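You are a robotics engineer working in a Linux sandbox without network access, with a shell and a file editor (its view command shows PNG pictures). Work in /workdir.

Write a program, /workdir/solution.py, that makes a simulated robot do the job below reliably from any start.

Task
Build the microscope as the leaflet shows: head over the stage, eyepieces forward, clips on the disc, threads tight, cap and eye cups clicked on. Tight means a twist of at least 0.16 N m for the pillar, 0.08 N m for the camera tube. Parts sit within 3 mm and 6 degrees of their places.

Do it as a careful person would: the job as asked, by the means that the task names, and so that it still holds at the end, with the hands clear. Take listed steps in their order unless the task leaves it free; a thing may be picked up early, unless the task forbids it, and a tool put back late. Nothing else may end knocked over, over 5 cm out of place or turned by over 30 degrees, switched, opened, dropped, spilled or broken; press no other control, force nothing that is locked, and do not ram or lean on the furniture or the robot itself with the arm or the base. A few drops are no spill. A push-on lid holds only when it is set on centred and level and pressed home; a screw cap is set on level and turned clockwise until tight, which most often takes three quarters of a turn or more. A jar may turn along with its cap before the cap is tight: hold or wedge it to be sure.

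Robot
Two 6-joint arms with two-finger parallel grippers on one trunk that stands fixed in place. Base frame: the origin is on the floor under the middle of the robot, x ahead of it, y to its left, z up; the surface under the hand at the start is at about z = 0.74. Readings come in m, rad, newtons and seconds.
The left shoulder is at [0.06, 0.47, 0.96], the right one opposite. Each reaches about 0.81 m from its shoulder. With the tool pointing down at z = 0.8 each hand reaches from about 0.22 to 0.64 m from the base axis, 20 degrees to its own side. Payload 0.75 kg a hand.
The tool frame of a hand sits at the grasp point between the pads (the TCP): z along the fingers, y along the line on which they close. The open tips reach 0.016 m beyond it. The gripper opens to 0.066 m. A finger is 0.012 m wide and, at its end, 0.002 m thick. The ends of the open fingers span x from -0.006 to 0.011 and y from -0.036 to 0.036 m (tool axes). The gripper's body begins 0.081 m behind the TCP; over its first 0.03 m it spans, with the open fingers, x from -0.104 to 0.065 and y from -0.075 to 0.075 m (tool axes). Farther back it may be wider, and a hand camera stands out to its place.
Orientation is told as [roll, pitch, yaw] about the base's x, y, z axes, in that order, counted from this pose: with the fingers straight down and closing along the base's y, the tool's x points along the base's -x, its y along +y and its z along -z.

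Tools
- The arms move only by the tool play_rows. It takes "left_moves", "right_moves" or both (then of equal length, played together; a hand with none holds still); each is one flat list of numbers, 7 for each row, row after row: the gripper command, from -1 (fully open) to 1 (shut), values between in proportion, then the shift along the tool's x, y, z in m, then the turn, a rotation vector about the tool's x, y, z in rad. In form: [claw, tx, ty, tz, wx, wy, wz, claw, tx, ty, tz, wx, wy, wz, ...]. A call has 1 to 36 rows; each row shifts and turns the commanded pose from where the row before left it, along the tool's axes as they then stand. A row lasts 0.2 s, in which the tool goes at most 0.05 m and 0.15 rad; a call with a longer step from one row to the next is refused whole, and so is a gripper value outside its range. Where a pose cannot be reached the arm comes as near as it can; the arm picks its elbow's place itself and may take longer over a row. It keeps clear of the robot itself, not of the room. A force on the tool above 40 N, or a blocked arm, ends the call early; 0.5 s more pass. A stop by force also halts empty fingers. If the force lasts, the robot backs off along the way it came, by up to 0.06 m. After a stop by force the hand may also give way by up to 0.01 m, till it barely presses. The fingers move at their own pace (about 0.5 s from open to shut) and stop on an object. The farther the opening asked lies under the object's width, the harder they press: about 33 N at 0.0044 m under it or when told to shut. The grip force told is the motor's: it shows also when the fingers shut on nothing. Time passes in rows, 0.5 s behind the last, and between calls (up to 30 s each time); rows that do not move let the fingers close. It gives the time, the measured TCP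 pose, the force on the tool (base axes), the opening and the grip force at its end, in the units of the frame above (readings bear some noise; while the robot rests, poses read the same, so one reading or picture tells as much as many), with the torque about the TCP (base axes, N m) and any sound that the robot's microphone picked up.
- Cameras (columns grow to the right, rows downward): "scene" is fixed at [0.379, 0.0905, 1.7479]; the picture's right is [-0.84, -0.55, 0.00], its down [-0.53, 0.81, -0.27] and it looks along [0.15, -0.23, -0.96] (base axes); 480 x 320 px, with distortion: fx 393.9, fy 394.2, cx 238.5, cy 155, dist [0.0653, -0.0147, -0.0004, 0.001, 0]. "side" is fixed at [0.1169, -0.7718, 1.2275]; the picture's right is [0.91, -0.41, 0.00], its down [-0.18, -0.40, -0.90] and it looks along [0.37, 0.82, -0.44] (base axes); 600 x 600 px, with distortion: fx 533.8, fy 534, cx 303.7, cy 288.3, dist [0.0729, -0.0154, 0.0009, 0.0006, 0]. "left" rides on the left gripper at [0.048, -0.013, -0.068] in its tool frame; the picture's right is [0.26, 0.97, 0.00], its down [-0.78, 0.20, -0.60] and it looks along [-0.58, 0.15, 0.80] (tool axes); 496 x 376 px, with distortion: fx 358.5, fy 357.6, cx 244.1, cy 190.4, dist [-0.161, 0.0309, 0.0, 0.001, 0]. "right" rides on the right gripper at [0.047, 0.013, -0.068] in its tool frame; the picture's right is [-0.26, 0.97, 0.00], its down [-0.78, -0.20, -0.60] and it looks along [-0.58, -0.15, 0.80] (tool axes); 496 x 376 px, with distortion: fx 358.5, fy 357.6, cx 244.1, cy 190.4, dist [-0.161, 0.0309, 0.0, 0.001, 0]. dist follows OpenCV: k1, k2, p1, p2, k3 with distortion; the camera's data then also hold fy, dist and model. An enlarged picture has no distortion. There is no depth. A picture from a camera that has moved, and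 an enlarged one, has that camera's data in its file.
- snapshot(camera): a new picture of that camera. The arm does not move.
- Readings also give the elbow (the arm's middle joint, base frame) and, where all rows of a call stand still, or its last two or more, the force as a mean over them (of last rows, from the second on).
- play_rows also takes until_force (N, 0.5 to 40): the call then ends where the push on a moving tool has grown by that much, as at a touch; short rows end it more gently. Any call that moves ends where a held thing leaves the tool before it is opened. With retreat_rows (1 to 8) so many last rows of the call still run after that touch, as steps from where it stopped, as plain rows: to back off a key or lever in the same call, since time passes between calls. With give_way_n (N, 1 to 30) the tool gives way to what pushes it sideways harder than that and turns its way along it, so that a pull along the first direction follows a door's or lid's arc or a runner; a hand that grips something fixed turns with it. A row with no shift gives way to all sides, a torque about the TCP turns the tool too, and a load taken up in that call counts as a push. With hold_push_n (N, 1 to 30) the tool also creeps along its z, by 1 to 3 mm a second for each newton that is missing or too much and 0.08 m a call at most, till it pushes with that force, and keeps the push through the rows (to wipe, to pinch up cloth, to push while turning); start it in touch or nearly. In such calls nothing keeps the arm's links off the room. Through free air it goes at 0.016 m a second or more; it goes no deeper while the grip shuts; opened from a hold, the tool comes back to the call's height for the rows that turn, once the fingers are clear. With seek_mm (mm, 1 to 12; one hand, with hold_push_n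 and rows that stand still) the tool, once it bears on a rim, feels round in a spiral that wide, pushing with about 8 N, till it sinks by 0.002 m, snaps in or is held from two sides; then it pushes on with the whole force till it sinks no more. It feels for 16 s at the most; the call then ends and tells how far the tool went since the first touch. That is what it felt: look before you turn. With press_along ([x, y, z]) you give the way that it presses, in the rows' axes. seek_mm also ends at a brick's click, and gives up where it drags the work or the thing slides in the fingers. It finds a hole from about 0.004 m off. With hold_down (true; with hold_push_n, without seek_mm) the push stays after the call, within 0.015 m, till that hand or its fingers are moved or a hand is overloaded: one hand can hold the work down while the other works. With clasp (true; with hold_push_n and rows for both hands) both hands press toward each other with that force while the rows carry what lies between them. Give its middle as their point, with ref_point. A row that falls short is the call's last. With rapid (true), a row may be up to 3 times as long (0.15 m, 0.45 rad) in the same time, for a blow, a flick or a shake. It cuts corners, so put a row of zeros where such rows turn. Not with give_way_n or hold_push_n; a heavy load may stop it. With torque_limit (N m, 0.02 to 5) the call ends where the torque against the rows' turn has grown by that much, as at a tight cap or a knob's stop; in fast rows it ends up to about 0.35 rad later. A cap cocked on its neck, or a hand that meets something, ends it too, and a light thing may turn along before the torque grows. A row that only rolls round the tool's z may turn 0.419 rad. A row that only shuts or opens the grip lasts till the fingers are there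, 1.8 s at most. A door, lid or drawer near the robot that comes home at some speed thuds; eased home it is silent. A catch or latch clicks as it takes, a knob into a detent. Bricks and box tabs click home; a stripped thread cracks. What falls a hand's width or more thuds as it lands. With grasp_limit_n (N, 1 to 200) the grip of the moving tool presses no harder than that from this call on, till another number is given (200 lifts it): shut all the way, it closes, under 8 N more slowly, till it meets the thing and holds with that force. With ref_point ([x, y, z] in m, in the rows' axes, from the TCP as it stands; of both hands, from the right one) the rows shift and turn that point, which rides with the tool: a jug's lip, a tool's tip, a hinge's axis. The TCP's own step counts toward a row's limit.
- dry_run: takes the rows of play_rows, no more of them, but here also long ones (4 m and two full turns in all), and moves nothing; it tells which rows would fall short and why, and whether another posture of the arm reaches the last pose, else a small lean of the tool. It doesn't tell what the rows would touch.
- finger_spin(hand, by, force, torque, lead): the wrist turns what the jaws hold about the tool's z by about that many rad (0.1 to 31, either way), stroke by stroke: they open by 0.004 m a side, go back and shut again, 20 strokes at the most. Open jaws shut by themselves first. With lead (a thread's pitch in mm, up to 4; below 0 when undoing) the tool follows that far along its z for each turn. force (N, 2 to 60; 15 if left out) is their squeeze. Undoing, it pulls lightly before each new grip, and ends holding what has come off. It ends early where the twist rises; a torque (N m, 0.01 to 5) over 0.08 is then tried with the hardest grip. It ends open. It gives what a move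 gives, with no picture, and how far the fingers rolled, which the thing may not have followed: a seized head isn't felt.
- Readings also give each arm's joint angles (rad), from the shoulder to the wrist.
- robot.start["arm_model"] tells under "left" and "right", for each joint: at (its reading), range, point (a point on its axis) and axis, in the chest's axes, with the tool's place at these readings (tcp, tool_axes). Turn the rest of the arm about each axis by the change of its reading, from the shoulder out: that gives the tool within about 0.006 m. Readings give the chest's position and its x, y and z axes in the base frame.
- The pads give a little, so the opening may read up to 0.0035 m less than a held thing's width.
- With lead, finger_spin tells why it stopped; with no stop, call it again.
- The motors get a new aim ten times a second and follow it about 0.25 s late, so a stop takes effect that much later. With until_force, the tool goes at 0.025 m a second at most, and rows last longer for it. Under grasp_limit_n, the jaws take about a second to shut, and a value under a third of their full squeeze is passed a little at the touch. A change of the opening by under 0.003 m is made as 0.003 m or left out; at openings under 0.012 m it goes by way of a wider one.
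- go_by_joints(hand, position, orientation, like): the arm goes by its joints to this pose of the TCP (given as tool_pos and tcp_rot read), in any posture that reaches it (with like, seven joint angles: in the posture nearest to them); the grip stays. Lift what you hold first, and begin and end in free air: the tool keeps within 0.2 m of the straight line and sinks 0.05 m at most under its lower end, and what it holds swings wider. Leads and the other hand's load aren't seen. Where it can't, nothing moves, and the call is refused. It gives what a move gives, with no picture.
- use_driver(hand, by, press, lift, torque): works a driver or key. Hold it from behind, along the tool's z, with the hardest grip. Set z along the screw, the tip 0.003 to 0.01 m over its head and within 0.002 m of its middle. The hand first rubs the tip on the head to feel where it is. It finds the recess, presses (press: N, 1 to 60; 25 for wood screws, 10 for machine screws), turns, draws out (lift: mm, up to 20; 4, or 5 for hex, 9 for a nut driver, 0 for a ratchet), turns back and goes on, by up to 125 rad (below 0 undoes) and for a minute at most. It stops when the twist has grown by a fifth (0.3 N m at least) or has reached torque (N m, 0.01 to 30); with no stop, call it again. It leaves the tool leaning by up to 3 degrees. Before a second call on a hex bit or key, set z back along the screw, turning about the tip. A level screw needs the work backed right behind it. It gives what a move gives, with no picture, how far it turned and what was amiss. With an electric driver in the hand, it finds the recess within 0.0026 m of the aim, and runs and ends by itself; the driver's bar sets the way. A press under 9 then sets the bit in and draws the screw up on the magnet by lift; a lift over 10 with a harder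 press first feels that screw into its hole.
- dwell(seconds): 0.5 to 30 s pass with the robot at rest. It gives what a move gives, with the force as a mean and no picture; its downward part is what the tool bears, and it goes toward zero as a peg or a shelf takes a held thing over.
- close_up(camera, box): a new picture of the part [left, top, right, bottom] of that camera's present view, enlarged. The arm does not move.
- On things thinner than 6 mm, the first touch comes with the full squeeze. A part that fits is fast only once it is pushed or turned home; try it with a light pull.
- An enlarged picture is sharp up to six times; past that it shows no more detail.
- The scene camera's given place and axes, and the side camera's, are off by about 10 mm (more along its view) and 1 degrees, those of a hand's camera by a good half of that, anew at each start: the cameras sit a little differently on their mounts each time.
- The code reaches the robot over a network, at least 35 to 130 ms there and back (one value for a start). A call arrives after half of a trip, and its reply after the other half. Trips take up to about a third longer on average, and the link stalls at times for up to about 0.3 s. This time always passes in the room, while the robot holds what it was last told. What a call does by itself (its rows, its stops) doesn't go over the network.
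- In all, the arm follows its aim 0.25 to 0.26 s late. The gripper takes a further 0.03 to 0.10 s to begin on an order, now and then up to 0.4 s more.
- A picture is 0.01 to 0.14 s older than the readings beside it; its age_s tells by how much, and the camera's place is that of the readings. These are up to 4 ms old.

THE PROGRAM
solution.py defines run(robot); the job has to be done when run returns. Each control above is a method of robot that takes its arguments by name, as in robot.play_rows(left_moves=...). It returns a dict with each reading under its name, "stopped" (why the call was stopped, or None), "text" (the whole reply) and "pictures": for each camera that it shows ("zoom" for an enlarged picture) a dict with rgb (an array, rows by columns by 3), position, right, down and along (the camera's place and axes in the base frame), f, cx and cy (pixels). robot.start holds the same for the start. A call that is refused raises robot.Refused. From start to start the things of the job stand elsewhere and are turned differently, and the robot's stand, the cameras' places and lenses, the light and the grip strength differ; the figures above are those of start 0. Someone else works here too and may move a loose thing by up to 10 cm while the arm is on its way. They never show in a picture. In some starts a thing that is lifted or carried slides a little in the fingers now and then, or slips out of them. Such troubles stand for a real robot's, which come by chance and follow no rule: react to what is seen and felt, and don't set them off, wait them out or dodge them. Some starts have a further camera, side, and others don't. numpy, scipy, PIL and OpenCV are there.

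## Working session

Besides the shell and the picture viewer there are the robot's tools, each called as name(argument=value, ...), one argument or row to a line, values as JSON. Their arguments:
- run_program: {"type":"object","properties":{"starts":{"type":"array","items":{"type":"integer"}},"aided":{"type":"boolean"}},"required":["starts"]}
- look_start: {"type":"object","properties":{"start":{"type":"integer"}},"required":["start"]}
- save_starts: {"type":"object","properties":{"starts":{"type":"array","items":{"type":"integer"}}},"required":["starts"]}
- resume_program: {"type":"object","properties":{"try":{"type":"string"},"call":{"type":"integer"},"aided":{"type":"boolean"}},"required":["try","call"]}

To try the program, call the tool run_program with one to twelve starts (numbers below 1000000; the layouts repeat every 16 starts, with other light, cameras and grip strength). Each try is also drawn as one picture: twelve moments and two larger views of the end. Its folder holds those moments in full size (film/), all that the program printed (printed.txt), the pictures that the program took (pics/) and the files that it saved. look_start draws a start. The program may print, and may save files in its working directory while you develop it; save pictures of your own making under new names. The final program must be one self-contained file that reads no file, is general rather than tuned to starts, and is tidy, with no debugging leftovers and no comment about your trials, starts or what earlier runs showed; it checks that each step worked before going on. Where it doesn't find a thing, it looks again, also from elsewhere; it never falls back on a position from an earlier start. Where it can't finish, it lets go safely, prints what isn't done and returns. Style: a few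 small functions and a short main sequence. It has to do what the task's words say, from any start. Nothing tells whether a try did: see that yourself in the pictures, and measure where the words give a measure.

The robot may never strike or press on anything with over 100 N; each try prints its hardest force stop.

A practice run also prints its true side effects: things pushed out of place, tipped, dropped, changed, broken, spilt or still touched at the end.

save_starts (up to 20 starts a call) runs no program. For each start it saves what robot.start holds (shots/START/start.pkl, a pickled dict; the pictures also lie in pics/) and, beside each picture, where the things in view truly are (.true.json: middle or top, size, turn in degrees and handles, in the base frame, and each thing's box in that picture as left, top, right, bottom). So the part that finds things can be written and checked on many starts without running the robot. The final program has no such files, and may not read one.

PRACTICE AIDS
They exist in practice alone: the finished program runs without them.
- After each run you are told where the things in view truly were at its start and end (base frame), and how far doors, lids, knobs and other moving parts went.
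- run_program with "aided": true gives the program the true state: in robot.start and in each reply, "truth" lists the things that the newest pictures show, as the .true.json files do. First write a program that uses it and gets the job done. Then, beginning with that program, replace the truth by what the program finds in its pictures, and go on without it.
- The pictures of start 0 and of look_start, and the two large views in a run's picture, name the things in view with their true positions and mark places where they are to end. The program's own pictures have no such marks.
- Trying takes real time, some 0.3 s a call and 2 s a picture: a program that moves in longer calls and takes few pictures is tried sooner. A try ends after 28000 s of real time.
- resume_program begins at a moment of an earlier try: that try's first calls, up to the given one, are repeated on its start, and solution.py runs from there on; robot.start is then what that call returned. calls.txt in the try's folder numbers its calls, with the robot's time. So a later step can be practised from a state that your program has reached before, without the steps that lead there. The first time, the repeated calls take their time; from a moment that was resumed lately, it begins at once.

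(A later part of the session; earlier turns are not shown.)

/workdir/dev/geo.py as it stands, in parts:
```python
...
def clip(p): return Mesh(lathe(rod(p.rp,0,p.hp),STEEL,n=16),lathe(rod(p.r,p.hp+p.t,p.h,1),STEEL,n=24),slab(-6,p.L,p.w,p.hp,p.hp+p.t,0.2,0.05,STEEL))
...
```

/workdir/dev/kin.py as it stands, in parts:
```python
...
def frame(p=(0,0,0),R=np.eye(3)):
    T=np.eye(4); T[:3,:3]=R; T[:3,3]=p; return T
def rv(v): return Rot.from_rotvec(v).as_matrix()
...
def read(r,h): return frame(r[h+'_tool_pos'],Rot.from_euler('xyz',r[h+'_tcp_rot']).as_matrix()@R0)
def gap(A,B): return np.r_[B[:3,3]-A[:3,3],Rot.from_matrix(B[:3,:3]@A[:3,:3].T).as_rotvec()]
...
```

View /workdir/start0/pics/000_scene.png

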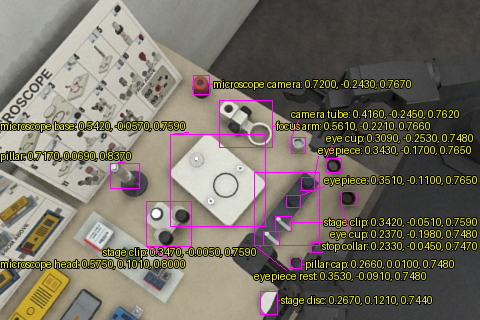

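```bash
cd /workdir; cat > dev/t.py <<'E'
exec(open('/workdir/dev/ba.py').read())
from scipy.optimize import least_squares
Ry=lambda a:rv([0,a,0]); Rz=lambda a:rv([0,0,a])
def fk(a,S,L):
    R=np.eye(3); p=np.array(S,float); ax=[];pt=[]
    for i,(k,l) in enumerate(zip((2,1,1,2,1,2),(0,L[0],L[1],0,0,L[2]))):
        ax.append(R[:,k]); pt.append(p); R=R@rv(np.eye(3)[k]*a[i]); p=p+R[:,2]*l
    ax=np.array(ax);pt=np.array(pt)
    return frame(p,R),np.vstack([np.cross(ax,p-pt).T,ax.T]),pt
D=[]
for f in glob.glob('/workdir/runs/00[689]*/log.pkl'):
    d=pickle.load(open(f,'rb')); print(f,d['start']['chest position'],np.array(d['start']['arm_model']['right']['point'])[:2].ravel(),d['start']['arm_model']['right'].keys())
    for e in d['log']:
        h=e.get('h','left' if '008' in f else 'right'); D.append((h,e['cmd'],e['r'],f,e.get('tag')))
def can(h,r,o=0.197):
    q=np.array(r[h+'_joint angles'])[J]+[0,o,-o,0,0,0]
    return q*([-1,1,1,-1,1,-1] if h=='left' else 1)
def res(x): return np.array([gap(fk(can(h,r,x[6]),[x[0],x[1]*(1 if h=='left' else -1),x[2]],x[3:6])[0],read(r,h)) for h,c,r,f,t in D[::3]]).ravel()
s=least_squares(res,[.06,.47,.96,.306,.3,.2,.197]); print(s.x*1000,s.fun.reshape(-1,6).std(0)*1000)
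x=s.x
X=[];Y=[]
for h,c,r,f,t in D:
    if r['stopped']: continue
    S=[x[0],x[1]*(1 if h=='left' else -1),x[2]]
    def ik(T,a):
        for i in range(6):
            F,Jm,_=fk(a,S,x[3:6]); a=a+np.linalg.solve(Jm,gap(F,T))
        return a
    a=ik(read(r,h),can(h,r)); ac=ik(c,a); F,Jm,P=fk(a,S,x[3:6])
    tau=Jm.T@np.r_[r.get(h+'_mean force',r[h+'_ft_force']),r[h+'_torque']]
    pts=[(P[1]+P[2])/2,(P[2]+P[4])/2,(P[4]+F[:3,3])/2]
    g=np.array([[np.cross(p-P[j],[0,0,-9.8])@Jm[3:,j]*(j<=f0) for p,f0 in zip(pts,(1,3,5))] for j in range(6)])
    X.append(np.c_[a-ac,g]); Y.append(tau)
X=np.array(X);Y=np.array(Y)
for j in range(6):
    A=X[:,j]; ok=abs(A[:,0])<0.1
    for it in range(6):
        c=np.linalg.lstsq(A[ok],Y[ok,j],rcond=None)[0]; e=A@c-Y[:,j]; ok=abs(e)<3*1.5*np.median(abs(e))
    print(j,c,ok.sum(),len(ok),e[ok].std(),'range tau',Y[ok,j].min(),Y[ok,j].max(),'deg',np.degrees([A[ok,0].min(),A[ok,0].max()]))
E
python dev/t.py
```

```text
/workdir/runs/008_start3/log.pkl [0.0001, 0.0001, 0.9601] [ 0.06 -0.47 -0.05  0.06 -0.47  0.  ] dict_keys(['at', 'range', 'point', 'axis', 'slides', 'tcp', 'tool_axes'])
/workdir/runs/006_start4/log.pkl [-0.0001, -0.0001, 0.9601] [ 0.06 -0.47 -0.05  0.06 -0.47  0.  ] dict_keys(['at', 'range', 'point', 'axis', 'slides', 'tcp', 'tool_axes'])
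/workdir/runs/009_start4/log.pkl [-0.0001, -0.0001, 0.9601] [ 0.06 -0.47 -0.05  0.06 -0.47  0.  ] dict_keys(['at', 'range', 'point', 'axis', 'slides', 'tcp', 'tool_axes'])
/workdir/runs/006_start13/log.pkl [0.0002, -0.0, 0.96] [ 0.06 -0.47 -0.05  0.06 -0.47  0.  ] dict_keys(['at', 'range', 'point', 'axis', 'slides', 'tcp', 'tool_axes'])
[ 60.08 469.88 960.21 305.76 300.08 199.78 195.82] [0.27 0.26 0.39 1.01 1.01 1.28]
0 [33.08  0.    0.    0.  ] 206 208 0.16700850676008633 range tau -0.6926688407665896 0.4431474588470756 deg [-0.37  0.22]
1 [129.99  -5.1    8.62  -5.61] 208 208 2.45718112321308 range tau -18.444609919694955 1.0521377813914334 deg [-4.44  3.07]
2 [218.57   0.     8.38  -4.7 ] 207 208 1.2748809345881553 range tau -10.514632759675294 1.806143378351071 deg [-1.06  1.8 ]
3 [19.39  0.    0.   -0.92] 183 208 0.10959643732660507 range tau -1.203214481211112 0.08660326310482683 deg [-2.19  0.75]
4 [35.63  0.    0.   -1.5 ] 208 208 0.8455909161942506 range tau -1.4924203751967993 2.407963420188686 deg [-0.99  1.67]
5 [-1.51  0.    0.    0.  ] 206 208 0.024742635410342904 range tau -0.0918269403889885 0.07276081845023616 deg [-0.6   1.39]
```

```bash
cd /workdir; python - <<'E'
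s=open('dev/t.py').read()
s=s.replace("""    for e in d['log']:
""","""    for e in d['log']:
        if e['r']['stopped']: stop=True
        if e is d['log'][0]: stop=False
        if stop: continue
""").replace("x=s.x","x=[.06,.47,.96,.30594,.3,.2]")
s+="""
import matplotlib; matplotlib.use('Agg'); import matplotlib.pyplot as plt
fig,ax=plt.subplots(2,3,figsize=(14,8))
for j in range(6):
    ax.flat[j].scatter(np.degrees(X[:,j,0]),Y[:,j],c=np.arange(len(Y)),s=8)
plt.tight_layout(); plt.savefig('pics/a.png',dpi=70)
"""
open('dev/t.py','w').write(s)
E
python dev/t.py | tail -8
```

```text
/workdir/runs/006_start13/log.pkl [0.0002, -0.0, 0.96] [ 0.06 -0.47 -0.05  0.06 -0.47  0.  ] dict_keys(['at', 'range', 'point', 'axis', 'slides', 'tcp', 'tool_axes'])
[ 60.06 469.91 959.92 305.86 299.96 199.66 195.91] [0.26 0.24 0.38 0.98 0.95 1.04]
0 [34.23  0.    0.    0.  ] 184 186 0.1740348834324678 range tau -0.6926290000000003 0.4432630000000002 deg [-0.37  0.22]
1 [124.92  -8.4   10.01  -5.87] 186 186 2.367297133252719 range tau -18.44817185073844 1.05215801564509 deg [-4.44  3.07]
2 [208.78  -0.     9.32  -5.13] 185 186 1.2627203993830163 range tau -10.516356462273428 1.8051884951433212 deg [-1.06  1.81]
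3 [23.18  0.   -0.   -0.95] 164 186 0.12151776983005025 range tau -1.3038558755607215 0.16964654390289582 deg [-2.19  0.75]
4 [54.39  0.    0.   -1.71] 186 186 0.8462603931000617 range tau -1.494098104594972 2.4099593250936495 deg [-0.99  1.11]
5 [-1.4  0.   0.  -0. ] 184 186 0.024495512527971434 range tau -0.09182694038898849 0.0727608184502362 deg [-0.59  1.4 ]Traceback (most recent call last):
  File "/workdir/dev/t.py", line 44, in <module>
    import matplotlib; matplotlib.use('Agg'); import matplotlib.pyplot as plt
    ^^^^^^^^^^^^^^^^^
ModuleNotFoundError: No module named 'matplotlib'
```

```bash
cd /workdir; python - <<'E'
s=open('dev/t.py').read()
s=s[:s.index('import matplotlib')]
s+="""
np.set_printoptions(precision=2)
for i,(h,c,r,f,t) in enumerate([d for d in D if not d[2]['stopped']]):
    if '009' in f and i%2==0: print(t,np.degrees(X[i,:,0]),Y[i],np.round(r.get(h+'_mean force'),1))
"""
open('dev/t.py','w').write(s)
E
python dev/t.py | tail -n +12 | head -60
```

```text
f [ 0.02  0.21  0.08  0.08 -0.13 -0.35] [ 0.06 -0.4  -0.49 -0.09 -0.03  0.02] [0.8 0.7 1.2]
f [-0.04  0.39  0.18 -0.04 -0.08  0.16] [-0.01 -0.22 -0.13 -0.01  0.09  0.02] [0.  0.1 0.7]
press [-0.08  0.36 -0.08 -0.1   0.23 -0.14] [ 0.12 -0.53 -0.32 -0.01  0.02 -0.03] [0.2 0.5 1. ]
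press [-0.08  0.34  0.3  -0.1  -0.   -0.15] [-0.07 -0.36  0.06 -0.06  0.23 -0.01] [-0.6 -0.7  1.1]
press [-0.05  0.29  0.22 -0.1   0.12 -0.11] [-0.38 -1.59 -0.43 -0.09  0.34 -0.01] [-0.5 -1.5  3.6]
press [-0.07 -0.07  0.1  -0.03  0.48 -0.17] [-0.23 -4.63 -1.19 -0.07  0.97 -0.02] [-3.  -3.6 10.3]
press [-0.04 -0.55  0.22 -0.12  0.45 -0.04] [-0.25 -6.63 -2.02 -0.09  1.11 -0.01] [-3.5 -4.1 14.2]
press [-0.09 -0.82 -0.05  0.01  0.82 -0.1 ] [-0.   -6.51 -1.33 -0.04  1.64 -0.02] [-5.7 -5.6 14.9]
press [-0.07 -1.27  0.04  0.    0.66 -0.13] [ 0.09 -8.51 -2.52  0.02  1.45 -0.  ] [-5.4 -5.  18.3]
press [-0.02 -1.62 -0.09 -0.02  0.73 -0.01] [ -0.04 -10.36  -2.89  -0.01   1.89  -0.01] [-6.9 -6.8 22.5]
press [-0.07 -2.09 -0.    0.1   0.71 -0.08] [ -0.   -11.56  -3.33  -0.01   2.    -0.01] [-7.6 -7.4 24.9]
press [-0.07 -2.44 -0.08  0.1   0.97 -0.07] [  0.11 -12.52  -3.5    0.06   2.2    0.  ] [-8.8 -8.2 27. ]
back [-0.06 -2.2  -0.16  0.09  0.46 -0.06] [ -0.18 -12.    -3.41  -0.04   2.01   0.  ] [-8.  -8.3 25.7]
back [-0.06 -1.39 -0.12  0.08 -0.38 -0.05] [ -0.29 -11.12  -5.34  -0.08   0.01   0.01] [-0.8 -1.5 20.6]
back [-0.04 -0.54 -0.18  0.02 -0.83  0.  ] [-0.14 -7.52 -4.89 -0.01 -1.15  0.02] [ 3.   2.6 11.9]
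back [-0.04  0.24 -0.12  0.12 -0.41  0.01] [-0.13 -4.58 -3.18  0.01 -0.86  0.02] [2.5 2.1 7. ]
back [-0.06  1.01  0.06  0.15 -0.55 -0.08] [-0.14 -2.12 -1.78 -0.03 -0.69 -0.01] [2.1 1.7 2.7]
back [-0.03  1.75  0.24  0.04 -0.39  0.01] [-0.03 -0.45 -1.06  0.04 -0.73  0.02] [ 2.4  2.4 -0.4]
back [-0.04  2.43  0.48  0.07 -0.16 -0.01] [-0.06  0.89  0.46  0.04 -0.01  0.02] [-0.1 -0.2 -1.7]
back [-0.05  3.05  0.57  0.09 -0.18 -0.09] [-0.08  1.03  0.37 -0.04 -0.18 -0.01] [ 0.4  0.2 -2.2]
press [ 0.1   0.28  0.07  0.36  0.31 -0.04] [ 0.24 -0.96 -0.72 -0.09  0.03  0.01] [0.3 0.9 1.4]
press [0.05 0.14 0.23 0.08 0.22 0.1 ] [ 0.01 -1.89 -0.77 -0.1   0.3   0.03] [-1.2 -0.8  3.4]
press [ 0.03 -0.27  0.34  0.1   0.13  0.06] [-0.16 -3.39 -1.49 -0.22  0.43  0.02] [-1.5 -1.5  5.9]
press [ 0.04 -0.53  0.2   0.37  0.18 -0.37] [-0.19 -5.15 -2.18 -0.33  0.63  0.01] [-2.5 -2.4  9.1]
press [ 0.08 -0.91  0.34 -0.36  0.33  0.42] [-0.31 -5.81 -2.93 -0.48  0.7  -0.03] [-1.  -1.5  9.7]
press [ 0.07 -1.17  0.23 -0.34  0.22  0.18] [-0.32 -7.65 -3.72 -0.56  0.89  0.01] [-2.  -2.4 12.9]
press [ 0.08 -1.38  0.08 -0.74  0.37  0.52] [-0.03 -8.7  -4.49 -0.7   0.98 -0.01] [-1.8 -1.6 14.3]
press [ 0.09 -1.72 -0.04 -0.12  0.3  -0.22] [ 0.14 -9.37 -4.69 -0.74  1.01 -0.01] [-2.6 -1.9 15.6]
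press [ 0.12 -1.97 -0.15 -0.18  0.44 -0.08] [ -0.02 -10.18  -5.27  -0.84   1.17  -0.02] [-2.  -1.8 16.7]
press [ 0.06 -2.37  0.03 -0.58  0.34  0.2 ] [ -0.28 -10.53  -5.59  -0.83   1.27   0.03] [-1.3 -1.7 17. ]
press [ 0.03 -2.79  0.15 -0.75  0.27  0.2 ] [ -0.13 -11.52  -5.94  -0.96   1.44  -0.05] [-2.2 -2.2 18.8]
press [ 0.07 -2.95 -0.21 -0.17  0.43 -0.36] [ -0.38 -12.45  -6.46  -1.     1.64  -0.02] [-2.  -2.5 20.3]
press [ 0.08 -3.28 -0.12 -0.7   0.45  0.16] [ -0.1  -13.52  -7.1   -1.08   1.72   0.02] [-2.3 -2.2 21.8]
press [ 0.12 -3.52 -0.27 -0.63  0.6   0.  ] [ -0.16 -14.42  -7.52  -1.21   1.92  -0.05] [-2.6 -2.6 23.3]
press [ 0.12 -3.86 -0.19 -1.16  0.59  0.44] [ -0.39 -15.23  -8.02  -1.21   2.12   0.02] [-2.2 -2.7 24.4]
press [ 0.11 -4.21 -0.25 -0.6   0.57 -0.19] [ -0.28 -15.92  -8.32  -1.27   2.2    0.  ] [-2.7 -2.9 25.6]
back [ 0.14 -3.82 -0.5  -1.16  0.68  0.4 ] [  0.22 -18.03  -8.79  -1.24   1.99  -0.02] [-4.7 -3.8 30.5]
back [ 0.14 -2.75 -1.06 -1.78  0.81  0.66] [ -0.11 -17.19 -10.13  -1.71   2.22  -0.12] [ 1.1  0.5 26. ]
back [ 0.1  -2.2  -0.8  -1.84  0.86  1.11] [ -0.02 -14.01  -8.72  -1.44   1.67  -0.07] [ 2.5  1.9 20.7]
back [ 0.14 -1.67 -0.54 -2.19  0.77  1.34] [  0.2  -11.49  -7.24  -1.2    1.28  -0.06] [ 2.1  2.  17. ]
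back [ 0.08 -1.12 -0.39 -2.06  0.48  1.32] [ 0.17 -9.59 -6.11 -1.02  0.99 -0.06] [ 2.   1.9 14.1]
back [ 0.13 -0.56 -0.34 -1.21  0.56  0.76] [ 0.27 -7.97 -5.3  -0.91  0.65 -0.06] [ 2.3  2.3 11.5]
back [ 0.12  0.09 -0.25 -1.26  0.45  0.87] [-0.14 -6.15 -4.23 -0.68  0.53 -0.02] [2.6 1.8 8.8]
back [ 0.09  0.57  0.08 -1.41  0.25  1.21] [ 0.44 -4.87 -3.55 -0.62  0.17 -0.06] [2.2 2.6 6.7]
back [ 0.08  1.11  0.34 -1.33  0.24  1.21] [ 0.16 -3.33 -2.66 -0.44  0.1  -0.02] [2.4 2.2 4.3]
back [ 0.12  1.67  0.48 -1.16  0.22  1.25] [ 0.24 -1.32 -1.65 -0.28 -0.18 -0.02] [2.8 2.7 1. ]
back [ 0.1   2.26  0.7  -1.2   0.01  1.4 ] [ 0.17  0.25 -0.78 -0.12 -0.29 -0.01] [ 3.   2.8 -1.6]
side [-0.18  0.34  0.76  0.08 -0.19 -0.05] [ 0.01  0.37  1.45  0.03  0.88 -0.01] [-3.6 -3.1  0.9]
side [-0.07  0.43  0.52  0.09  0.09  0.05] [-0.12  0.47  1.58 -0.05  0.95  0.  ] [-3.7 -3.5  0.8]
side [-0.17  0.27  0.92  0.1  -0.26 -0.05] [-0.04  0.42  1.54 -0.03  0.93  0.  ] [-3.8 -3.4  0.8]
side [-0.21  0.41  0.65  0.11 -0.02 -0.09] [-0.15  0.52  1.67 -0.04  1.02 -0.  ] [-3.9 -3.9  0.8]
side [-0.12  0.27  0.79  0.12 -0.13 -0.01] [-0.01  0.37  1.52 -0.01  0.97 -0.01] [-3.9 -3.6  1. ]
side [-0.09  0.45  0.6   0.13 -0.01  0.02] [-0.05  0.65  1.76 -0.02  1.08 -0.  ] [-4.1 -3.9  0.7]
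side [-0.13  0.28  0.89  0.14 -0.14 -0.02] [-0.29  0.43  1.52 -0.05  0.95  0.03] [-3.5 -4.   0.9]
side [-0.11  0.14  1.07  0.15 -0.18 -0.01] [-0.12  0.45  1.51 -0.01  0.98 -0.  ] [-3.6 -3.8  0.8]
```

```bash
cd /workdir; mkdir -p src; cat > src/a_kin.py <<'E'
import cv2
import numpy as np
from scipy.optimize import least_squares
from scipy.spatial.transform import Rotation

UP = np.array([0.0, 0.0, 1.0])
DOWN_AXES = np.diag([-1.0, 1.0, -1.0])
UPPER, FORE, HAND, KINK = 0.30594, 0.3, 0.1998, 0.1965
LOW = np.array([-3.0, -1.55, 0.12, -3.0, -1.78, -3.0])
HIGH = np.array([3.0, 1.38, 2.85, 3.0, 2.15, 3.0])


def frame(p=(0, 0, 0), R=np.eye(3)):
    T = np.eye(4)
    T[:3, :3], T[:3, 3] = R, p
    return T


def rot(v):
    return cv2.Rodrigues(np.array(v, float))[0]


def turn_of(R):
    return Rotation.from_matrix(R).as_rotvec()


def inv(T):
    return frame(-T[:3, :3].T @ T[:3, 3], T[:3, :3].T)


def put(points, T):
    return points @ T[:3, :3].T + T[:3, 3]


def twist(A, B):
    """The shift and turn from pose A to pose B in the axes that both are given in."""
    return np.r_[B[:3, 3] - A[:3, 3], turn_of(B[:3, :3] @ A[:3, :3].T)]


def moved(T, d):
    return T @ frame(d[:3], rot(d[3:]))


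def shifted(T, d):
    return frame(d) @ T


def yawed(p, yaw=0.0):
    return frame(p, rot([0, 0, yaw]))


def tool(p, heading, tilt, roll=0.0):
    """A tool pose with the fingers tilted from straight down toward the heading."""
    return frame(p, rot([0, 0, heading]) @ rot([0, -tilt, 0]) @ DOWN_AXES @ rot([0, 0, roll]))


def forward(shoulder, q):
    """Tool pose, joint axes and joint places for heading, lift, elbow and the three wrist angles."""
    R, p, axes, places = np.eye(3), shoulder, [], []
    for k, length, a in zip((2, 1, 1, 2, 1, 2), (0, UPPER, FORE, 0, 0, HAND), q):
        axes.append(R[:, k])
        places.append(p)
        R = R @ rot(np.eye(3)[k] * a)
        p = p + R[:, 2] * length
    return frame(p, R), np.array(axes), np.array(places)


def jacobian(shoulder, q):
    T, axes, places = forward(shoulder, q)
    return np.vstack([np.cross(axes, T[:3, 3] - places).T, axes.T])


def weight(shoulder, q):
    """The moment of the arm's own weight about each joint."""
    T, axes, at = forward(shoulder, q)
    links = [(1, 0.8, at[1] + at[2]), (3, 0.8, at[2] + at[4]), (5, 1.0, at[4] + T[:3, 3])]
    return sum((np.cross(mid / 2 - at, -9.8 * mass * UP) * axes).sum(1) * (np.arange(6) <= last)
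               for last, mass, mid in links)


def inverse(shoulder, T, near=None):
    """Joint angles for a tool pose: the wrist posture nearest to the given one, or None out of reach."""
    w = T[:3, 3] - HAND * T[:3, 2] - shoulder
    c = (w @ w - UPPER ** 2 - FORE ** 2) / (2 * UPPER * FORE)
    if abs(c) >= 1:
        return None
    bend = np.arccos(c)
    heading = np.arctan2(w[1], w[0])
    lift = np.arctan2(np.hypot(w[0], w[1]), w[2]) - np.arctan2(FORE * np.sin(bend), UPPER + FORE * c)
    R = (rot([0, 0, heading]) @ rot([0, lift + bend, 0])).T @ T[:3, :3]
    wrist = np.array([np.arctan2(R[1, 2], R[0, 2]), np.arccos(np.clip(R[2, 2], -1, 1)), np.arctan2(R[2, 1], -R[2, 0])])
    near = np.zeros(3) if near is None else near[3:]
    both = [near + (a - near + np.pi) % (2 * np.pi) - np.pi for a in (wrist, wrist * [1, -1, 1] + [np.pi, 0, np.pi])]
    return np.r_[heading, lift, bend, min(both, key=lambda a: abs(a - near).sum())]
E
cat > dev/expF.py <<'E'
import pickle
def read(r,h): return frame(r[h+'_tool_pos'],Rotation.from_euler('xyz',r[h+'_tcp_rot']).as_matrix()@DOWN_AXES)
def run(robot):
    h='right'; S=np.array([.06,-.47,.96]); log=[]
    for T in (tool([0.55,-0.05,0.9],0.5,0.6),tool([0.33,-0.1,0.85],0.8,0.1)):
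        robot.go_by_joints(hand=h,position=list(T[:3,3]),orientation=list(Rotation.from_matrix(T[:3,:3]@DOWN_AXES).as_euler('xyz')))
        q0=inverse(S,T); cmd=T
        amp=np.radians([.5,2.5,1.2,.5,.8,.6])
        seq=[0,0,0]+list(np.linspace(0,1,11))+[1,1,1]+list(np.linspace(1,-1,21))+[-1,-1,-1]+list(np.linspace(-1,1,21))+[1,1]
        for s in seq:
            q=q0+amp*s; U=forward(S,q)[0]; D=inv(cmd)@U; cmd=U
            r=robot.play_rows(right_moves=[-1,*D[:3,3],*turn_of(D[:3,:3])])
            log.append(dict(q=q,q0=q0,r={k:v for k,v in r.items() if k not in('pictures','truth')}))
    pickle.dump(log,open('log.pkl','wb'))
E
cat src/a_kin.py dev/expF.py > solution.py
```

```text
(no output)
```

run_program(
  starts=[4],
)

```text
start 4: the program ran to its end; ended at 104 s after 130 calls; force stops 0; side effects: none; picture: runs/010_start4/film.png
truly, at the start (base frame, m): microscope base middle [0.507, -0.052, 0.759], turned -94.0 degrees; stage disc middle [0.266, 0.066, 0.744], turned -88.0 degrees; stage clip middle [0.339, 0.054, 0.759], turned 174.0 degrees; stage clip middle [0.335, 0.008, 0.759], turned 174.0 degrees; stop collar middle [0.266, -0.06, 0.747], turned -91.0 degrees; focus arm middle [0.532, -0.208, 0.766], turned -76.0 degrees; microscope head middle [0.523, 0.112, 0.8], turned -93.0 degrees; eyepiece middle [0.345, -0.051, 0.765], turned -96.0 degrees; eyepiece middle [0.339, -0.111, 0.765], turned -96.0 degrees; microscope camera middle [0.656, -0.223, 0.767], turned -93.0 degrees; pillar middle [0.661, 0.095, 0.837], turned -53.0 degrees; pillar cap middle [0.359, -0.184, 0.748], turned -83.0 degrees; eye cup middle [0.239, -0.165, 0.748], turned -67.0 degrees; eye cup middle [0.253, -0.246, 0.748], turned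 -98.0 degrees; camera tube middle [0.367, -0.259, 0.762], turned -97.0 degrees; eyepiece rest middle [0.347, -0.031, 0.748], turned -96.0 degrees
truly, at the end (base frame, m): microscope base middle [0.507, -0.052, 0.759], turned -94.0 degrees; stage disc middle [0.266, 0.066, 0.744], turned -88.0 degrees; stage clip middle [0.339, 0.054, 0.759], turned 174.0 degrees; stage clip middle [0.335, 0.008, 0.759], turned 174.0 degrees; stop collar middle [0.266, -0.06, 0.747], turned -91.0 degrees; focus arm middle [0.532, -0.208, 0.766], turned -76.0 degrees; microscope head middle [0.523, 0.112, 0.8], turned -93.0 degrees; eyepiece middle [0.345, -0.051, 0.765], turned -96.0 degrees; eyepiece middle [0.339, -0.111, 0.765], turned -96.0 degrees; microscope camera middle [0.656, -0.223, 0.767], turned -93.0 degrees; pillar middle [0.661, 0.095, 0.837], turned -53.0 degrees; pillar cap middle [0.359, -0.184, 0.748], turned -83.0 degrees; eye cup middle [0.239, -0.165, 0.748], turned -67.0 degrees; eye cup middle [0.253, -0.246, 0.748], turned -98.0 degrees; camera tube middle [0.367, -0.259, 0.762], turned -97.0 degrees; eyepiece rest middle [0.347, -0.031, 0.748], turned -96.0 degrees
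```

```bash
cd /workdir; cat > dev/t.py <<'E'
import pickle
exec(open('src/a_kin.py').read()); exec(open('dev/expF.py').read())
np.set_printoptions(precision=2,suppress=True,linewidth=200)
L=pickle.load(open('runs/010_start4/log.pkl','rb')); S=np.array([.06,-.47,.96]); h='right'
print(L[0]['r']['text']); print(L[0]['r']['right_tool_pos'])
W=600;H=330; im=np.full((H*4,W*3,3),255,np.uint8)
for part in(0,1):
  X=[]
  for e in L[part*64:][:64]:
    r=e['r']; a=inverse(S,read(r,h),e['q']); qj=np.array(r[h+'_joint angles'])[[0,1,3,4,5,6]]+[0,KINK,-KINK,0,0,0]
    tau=jacobian(S,a).T@np.r_[r[h+'_ft_force'],r[h+'_torque']]
    X.append([np.degrees(e['q']-e['q0']),np.degrees(a-e['q0']),np.degrees(qj-e['q0']),tau])
  X=np.array(X); print(weight(S,e['q0']),np.degrees(e['q0']))
  for j in range(6):
    o=np.array([j%3*W,(j//3+2*part)*H]); s=abs(X[:,:3,j]).max()*1.05; ts=abs(X[:,3,j]).max()
    for k,c,sc in((0,(0,0,0),s),(1,(0,0,255),s),(2,(0,180,0),s),(3,(255,100,0),ts)):
        cv2.polylines(im,[(np.c_[np.arange(64)*9+10,H/2-X[:,k,j]/sc*H/2*.95]+o).astype(np.int32)],False,c,1,cv2.LINE_AA)
    cv2.putText(im,'j%d %.2fdeg %.2fNm'%(j,s,ts),tuple(o+[5,15]),0,.5,(0,0,0))
cv2.imwrite('pics/a.png',im)
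E
python dev/t.py
```

```text
clock: 2.4
left_tool_pos: [0.2865, 0.0499, 1.083]
left_tcp_rot: [0.016, 0.004, 0.0]
left_ft_force: [0.7, -1.2, 0.5]
left_mean force: [0.57, -0.75, 0.84]
left_torque: [0.05, 0.03, 0.02]
left_finger_gap: 0.066
left_gripper_force: 0.0
left_joint angles: [1.079, 0.487, 0.0, 0.796, -0.003, 1.874, 1.077]
left_elbow: [0.1513, 0.3002, 1.1972]
right_tool_pos: [0.5474, -0.0543, 0.8895]
right_tcp_rot: [-0.004, -0.576, 0.497]
right_ft_force: [-4.5, -3.5, -0.1]
right_mean force: [-4.25, -3.9, 0.27]
right_torque: [-0.05, 0.09, -0.03]
right_finger_gap: 0.066
right_gripper_force: 0.0
right_joint angles: [0.75, 0.742, 0.0, 1.112, -0.208, 0.738, 0.368]
right_elbow: [0.241, -0.3019, 1.141]
right joints allow a turn about the tool's z of: [2.618, -3.316]
chest position: [-0.0001, -0.0001, 0.9601]
chest axes: [[1.0, 0.0, 0.0], [0.0, 1.0, 0.0], [0.0, 0.0, 1.0]]
[0.5474, -0.0543, 0.8895]
[0.   9.81 4.51 0.13 0.52 0.  ] [ 43.1   53.42  51.54 -12.12  42.16  21.06]
[0.   7.54 3.61 0.01 0.1  0.  ] [54.25 36.62 84.88 -1.05 52.84  9.  ]
```

View /workdir/pics/a.png

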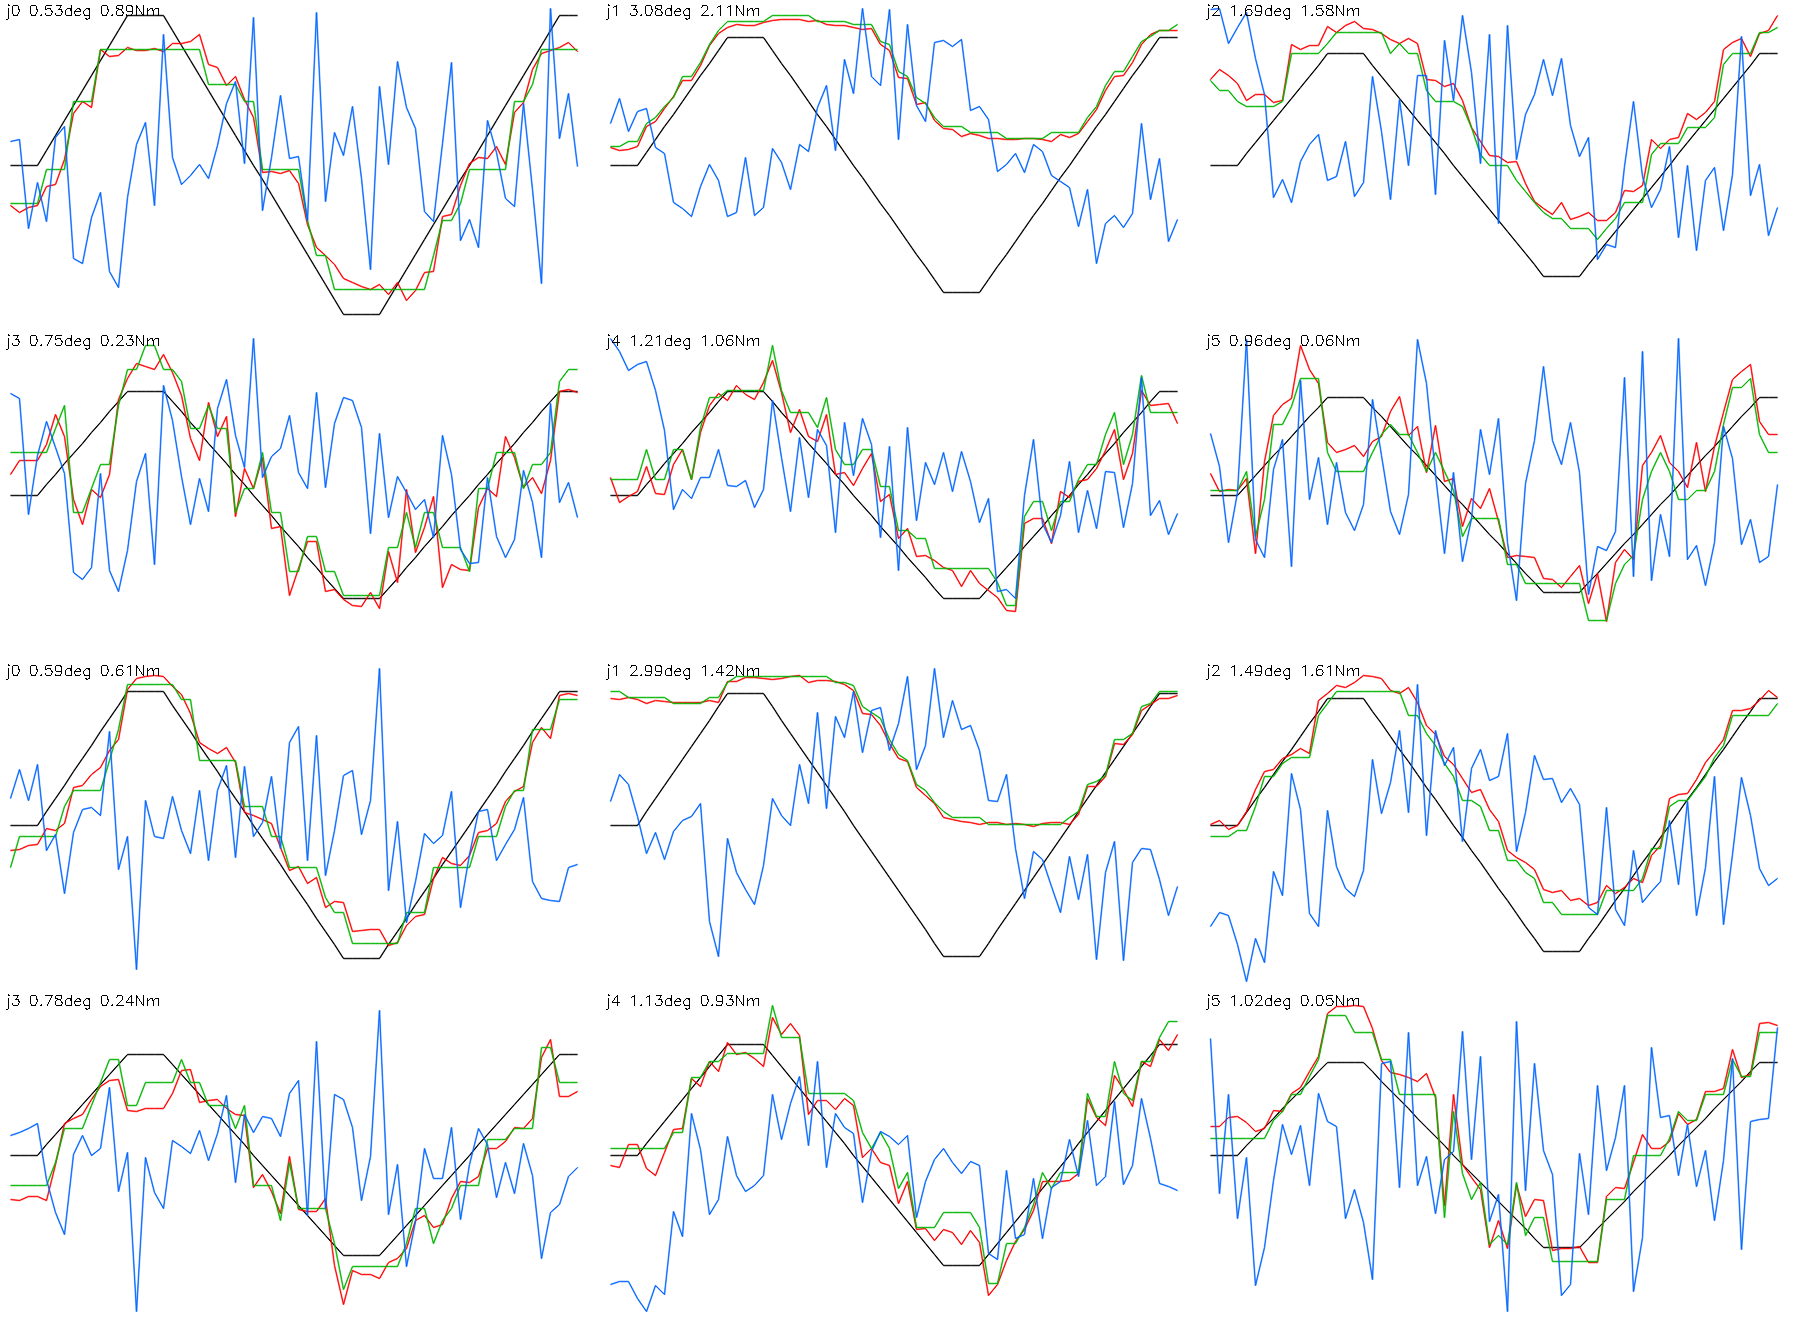

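```bash
cd /workdir; cat > dev/t.py <<'E'
import pickle
exec(open('src/a_kin.py').read()); exec(open('dev/expF.py').read())
np.set_printoptions(precision=2,suppress=True,linewidth=200)
L=pickle.load(open('runs/010_start4/log.pkl','rb')); S=np.array([.06,-.47,.96]); h='right'
for part in(0,1):
  X=[];Y=[]
  for e in L[part*64:][:64]:
    r=e['r']; a=inverse(S,read(r,h),e['q']); T=forward(S,e['q'])[0]; U=T.copy(); U[:3,3]=U[:3,3].round(3)
    X.append(np.degrees(a-e['q'])); Y.append(np.degrees(inverse(S,U,e['q'])-e['q']))
  X=np.array(X);Y=np.array(Y); dX=X[1:-1]-(X[2:]+X[:-2])/2; dY=Y[1:-1]-(Y[2:]+Y[:-2])/2
  print(np.corrcoef(dX.T)); print('std',dX.std(0)/1.22,dY.std(0)/1.22); print('with rounding',[np.corrcoef(dX[:,j],dY[:,j])[0,1].round(2) for j in range(6)])
  print(np.degrees(np.linalg.inv(jacobian(S,e['q0']))[:,:3]*.001).T)
  print('cart',(np.radians(dX)@jacobian(S,e['q0']).T).std(0)*1000/1.22)
E
python dev/t.py
```

```text
[[ 1.    0.19 -0.32 -0.7   0.29  0.73]
 [ 0.19  1.   -0.44 -0.28  0.58  0.23]
 [-0.32 -0.44  1.    0.09 -0.52 -0.19]
 [-0.7  -0.28  0.09  1.   -0.02 -0.77]
 [ 0.29  0.58 -0.52 -0.02  1.    0.08]
 [ 0.73  0.23 -0.19 -0.77  0.08  1.  ]]
std [0.04 0.08 0.1  0.12 0.13 0.14] [0.02 0.06 0.11 0.02 0.05 0.03]
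with rounding [np.float64(0.01), np.float64(-0.11), np.float64(0.04), np.float64(-0.02), np.float64(-0.08), np.float64(-0.17)]
[[-0.07  0.17 -0.31  0.09  0.12 -0.15]
 [ 0.08  0.16 -0.29 -0.03  0.15  0.07]
 [-0.   -0.06 -0.08  0.03  0.14 -0.05]]
cart [0.32 0.36 0.91 2.18 2.04 1.32]
[[ 1.   -0.03  0.01 -0.55 -0.01  0.67]
 [-0.03  1.   -0.32  0.07  0.73 -0.07]
 [ 0.01 -0.32  1.   -0.15 -0.4   0.2 ]
 [-0.55  0.07 -0.15  1.    0.1  -0.71]
 [-0.01  0.73 -0.4   0.1   1.   -0.08]
 [ 0.67 -0.07  0.2  -0.71 -0.08  1.  ]]
std [0.03 0.08 0.07 0.07 0.12 0.14] [0.03 0.05 0.06 0.   0.05 0.04]
with rounding [np.float64(-0.15), np.float64(-0.12), np.float64(0.06), np.float64(-0.13), np.float64(0.22), np.float64(-0.04)]
[[-0.11  0.09 -0.16  0.01  0.07 -0.12]
 [ 0.08  0.13 -0.22 -0.01  0.09  0.08]
 [-0.   -0.1  -0.06  0.    0.15 -0.  ]]
cart [0.36 0.46 0.66 2.47 1.93 1.66]
```

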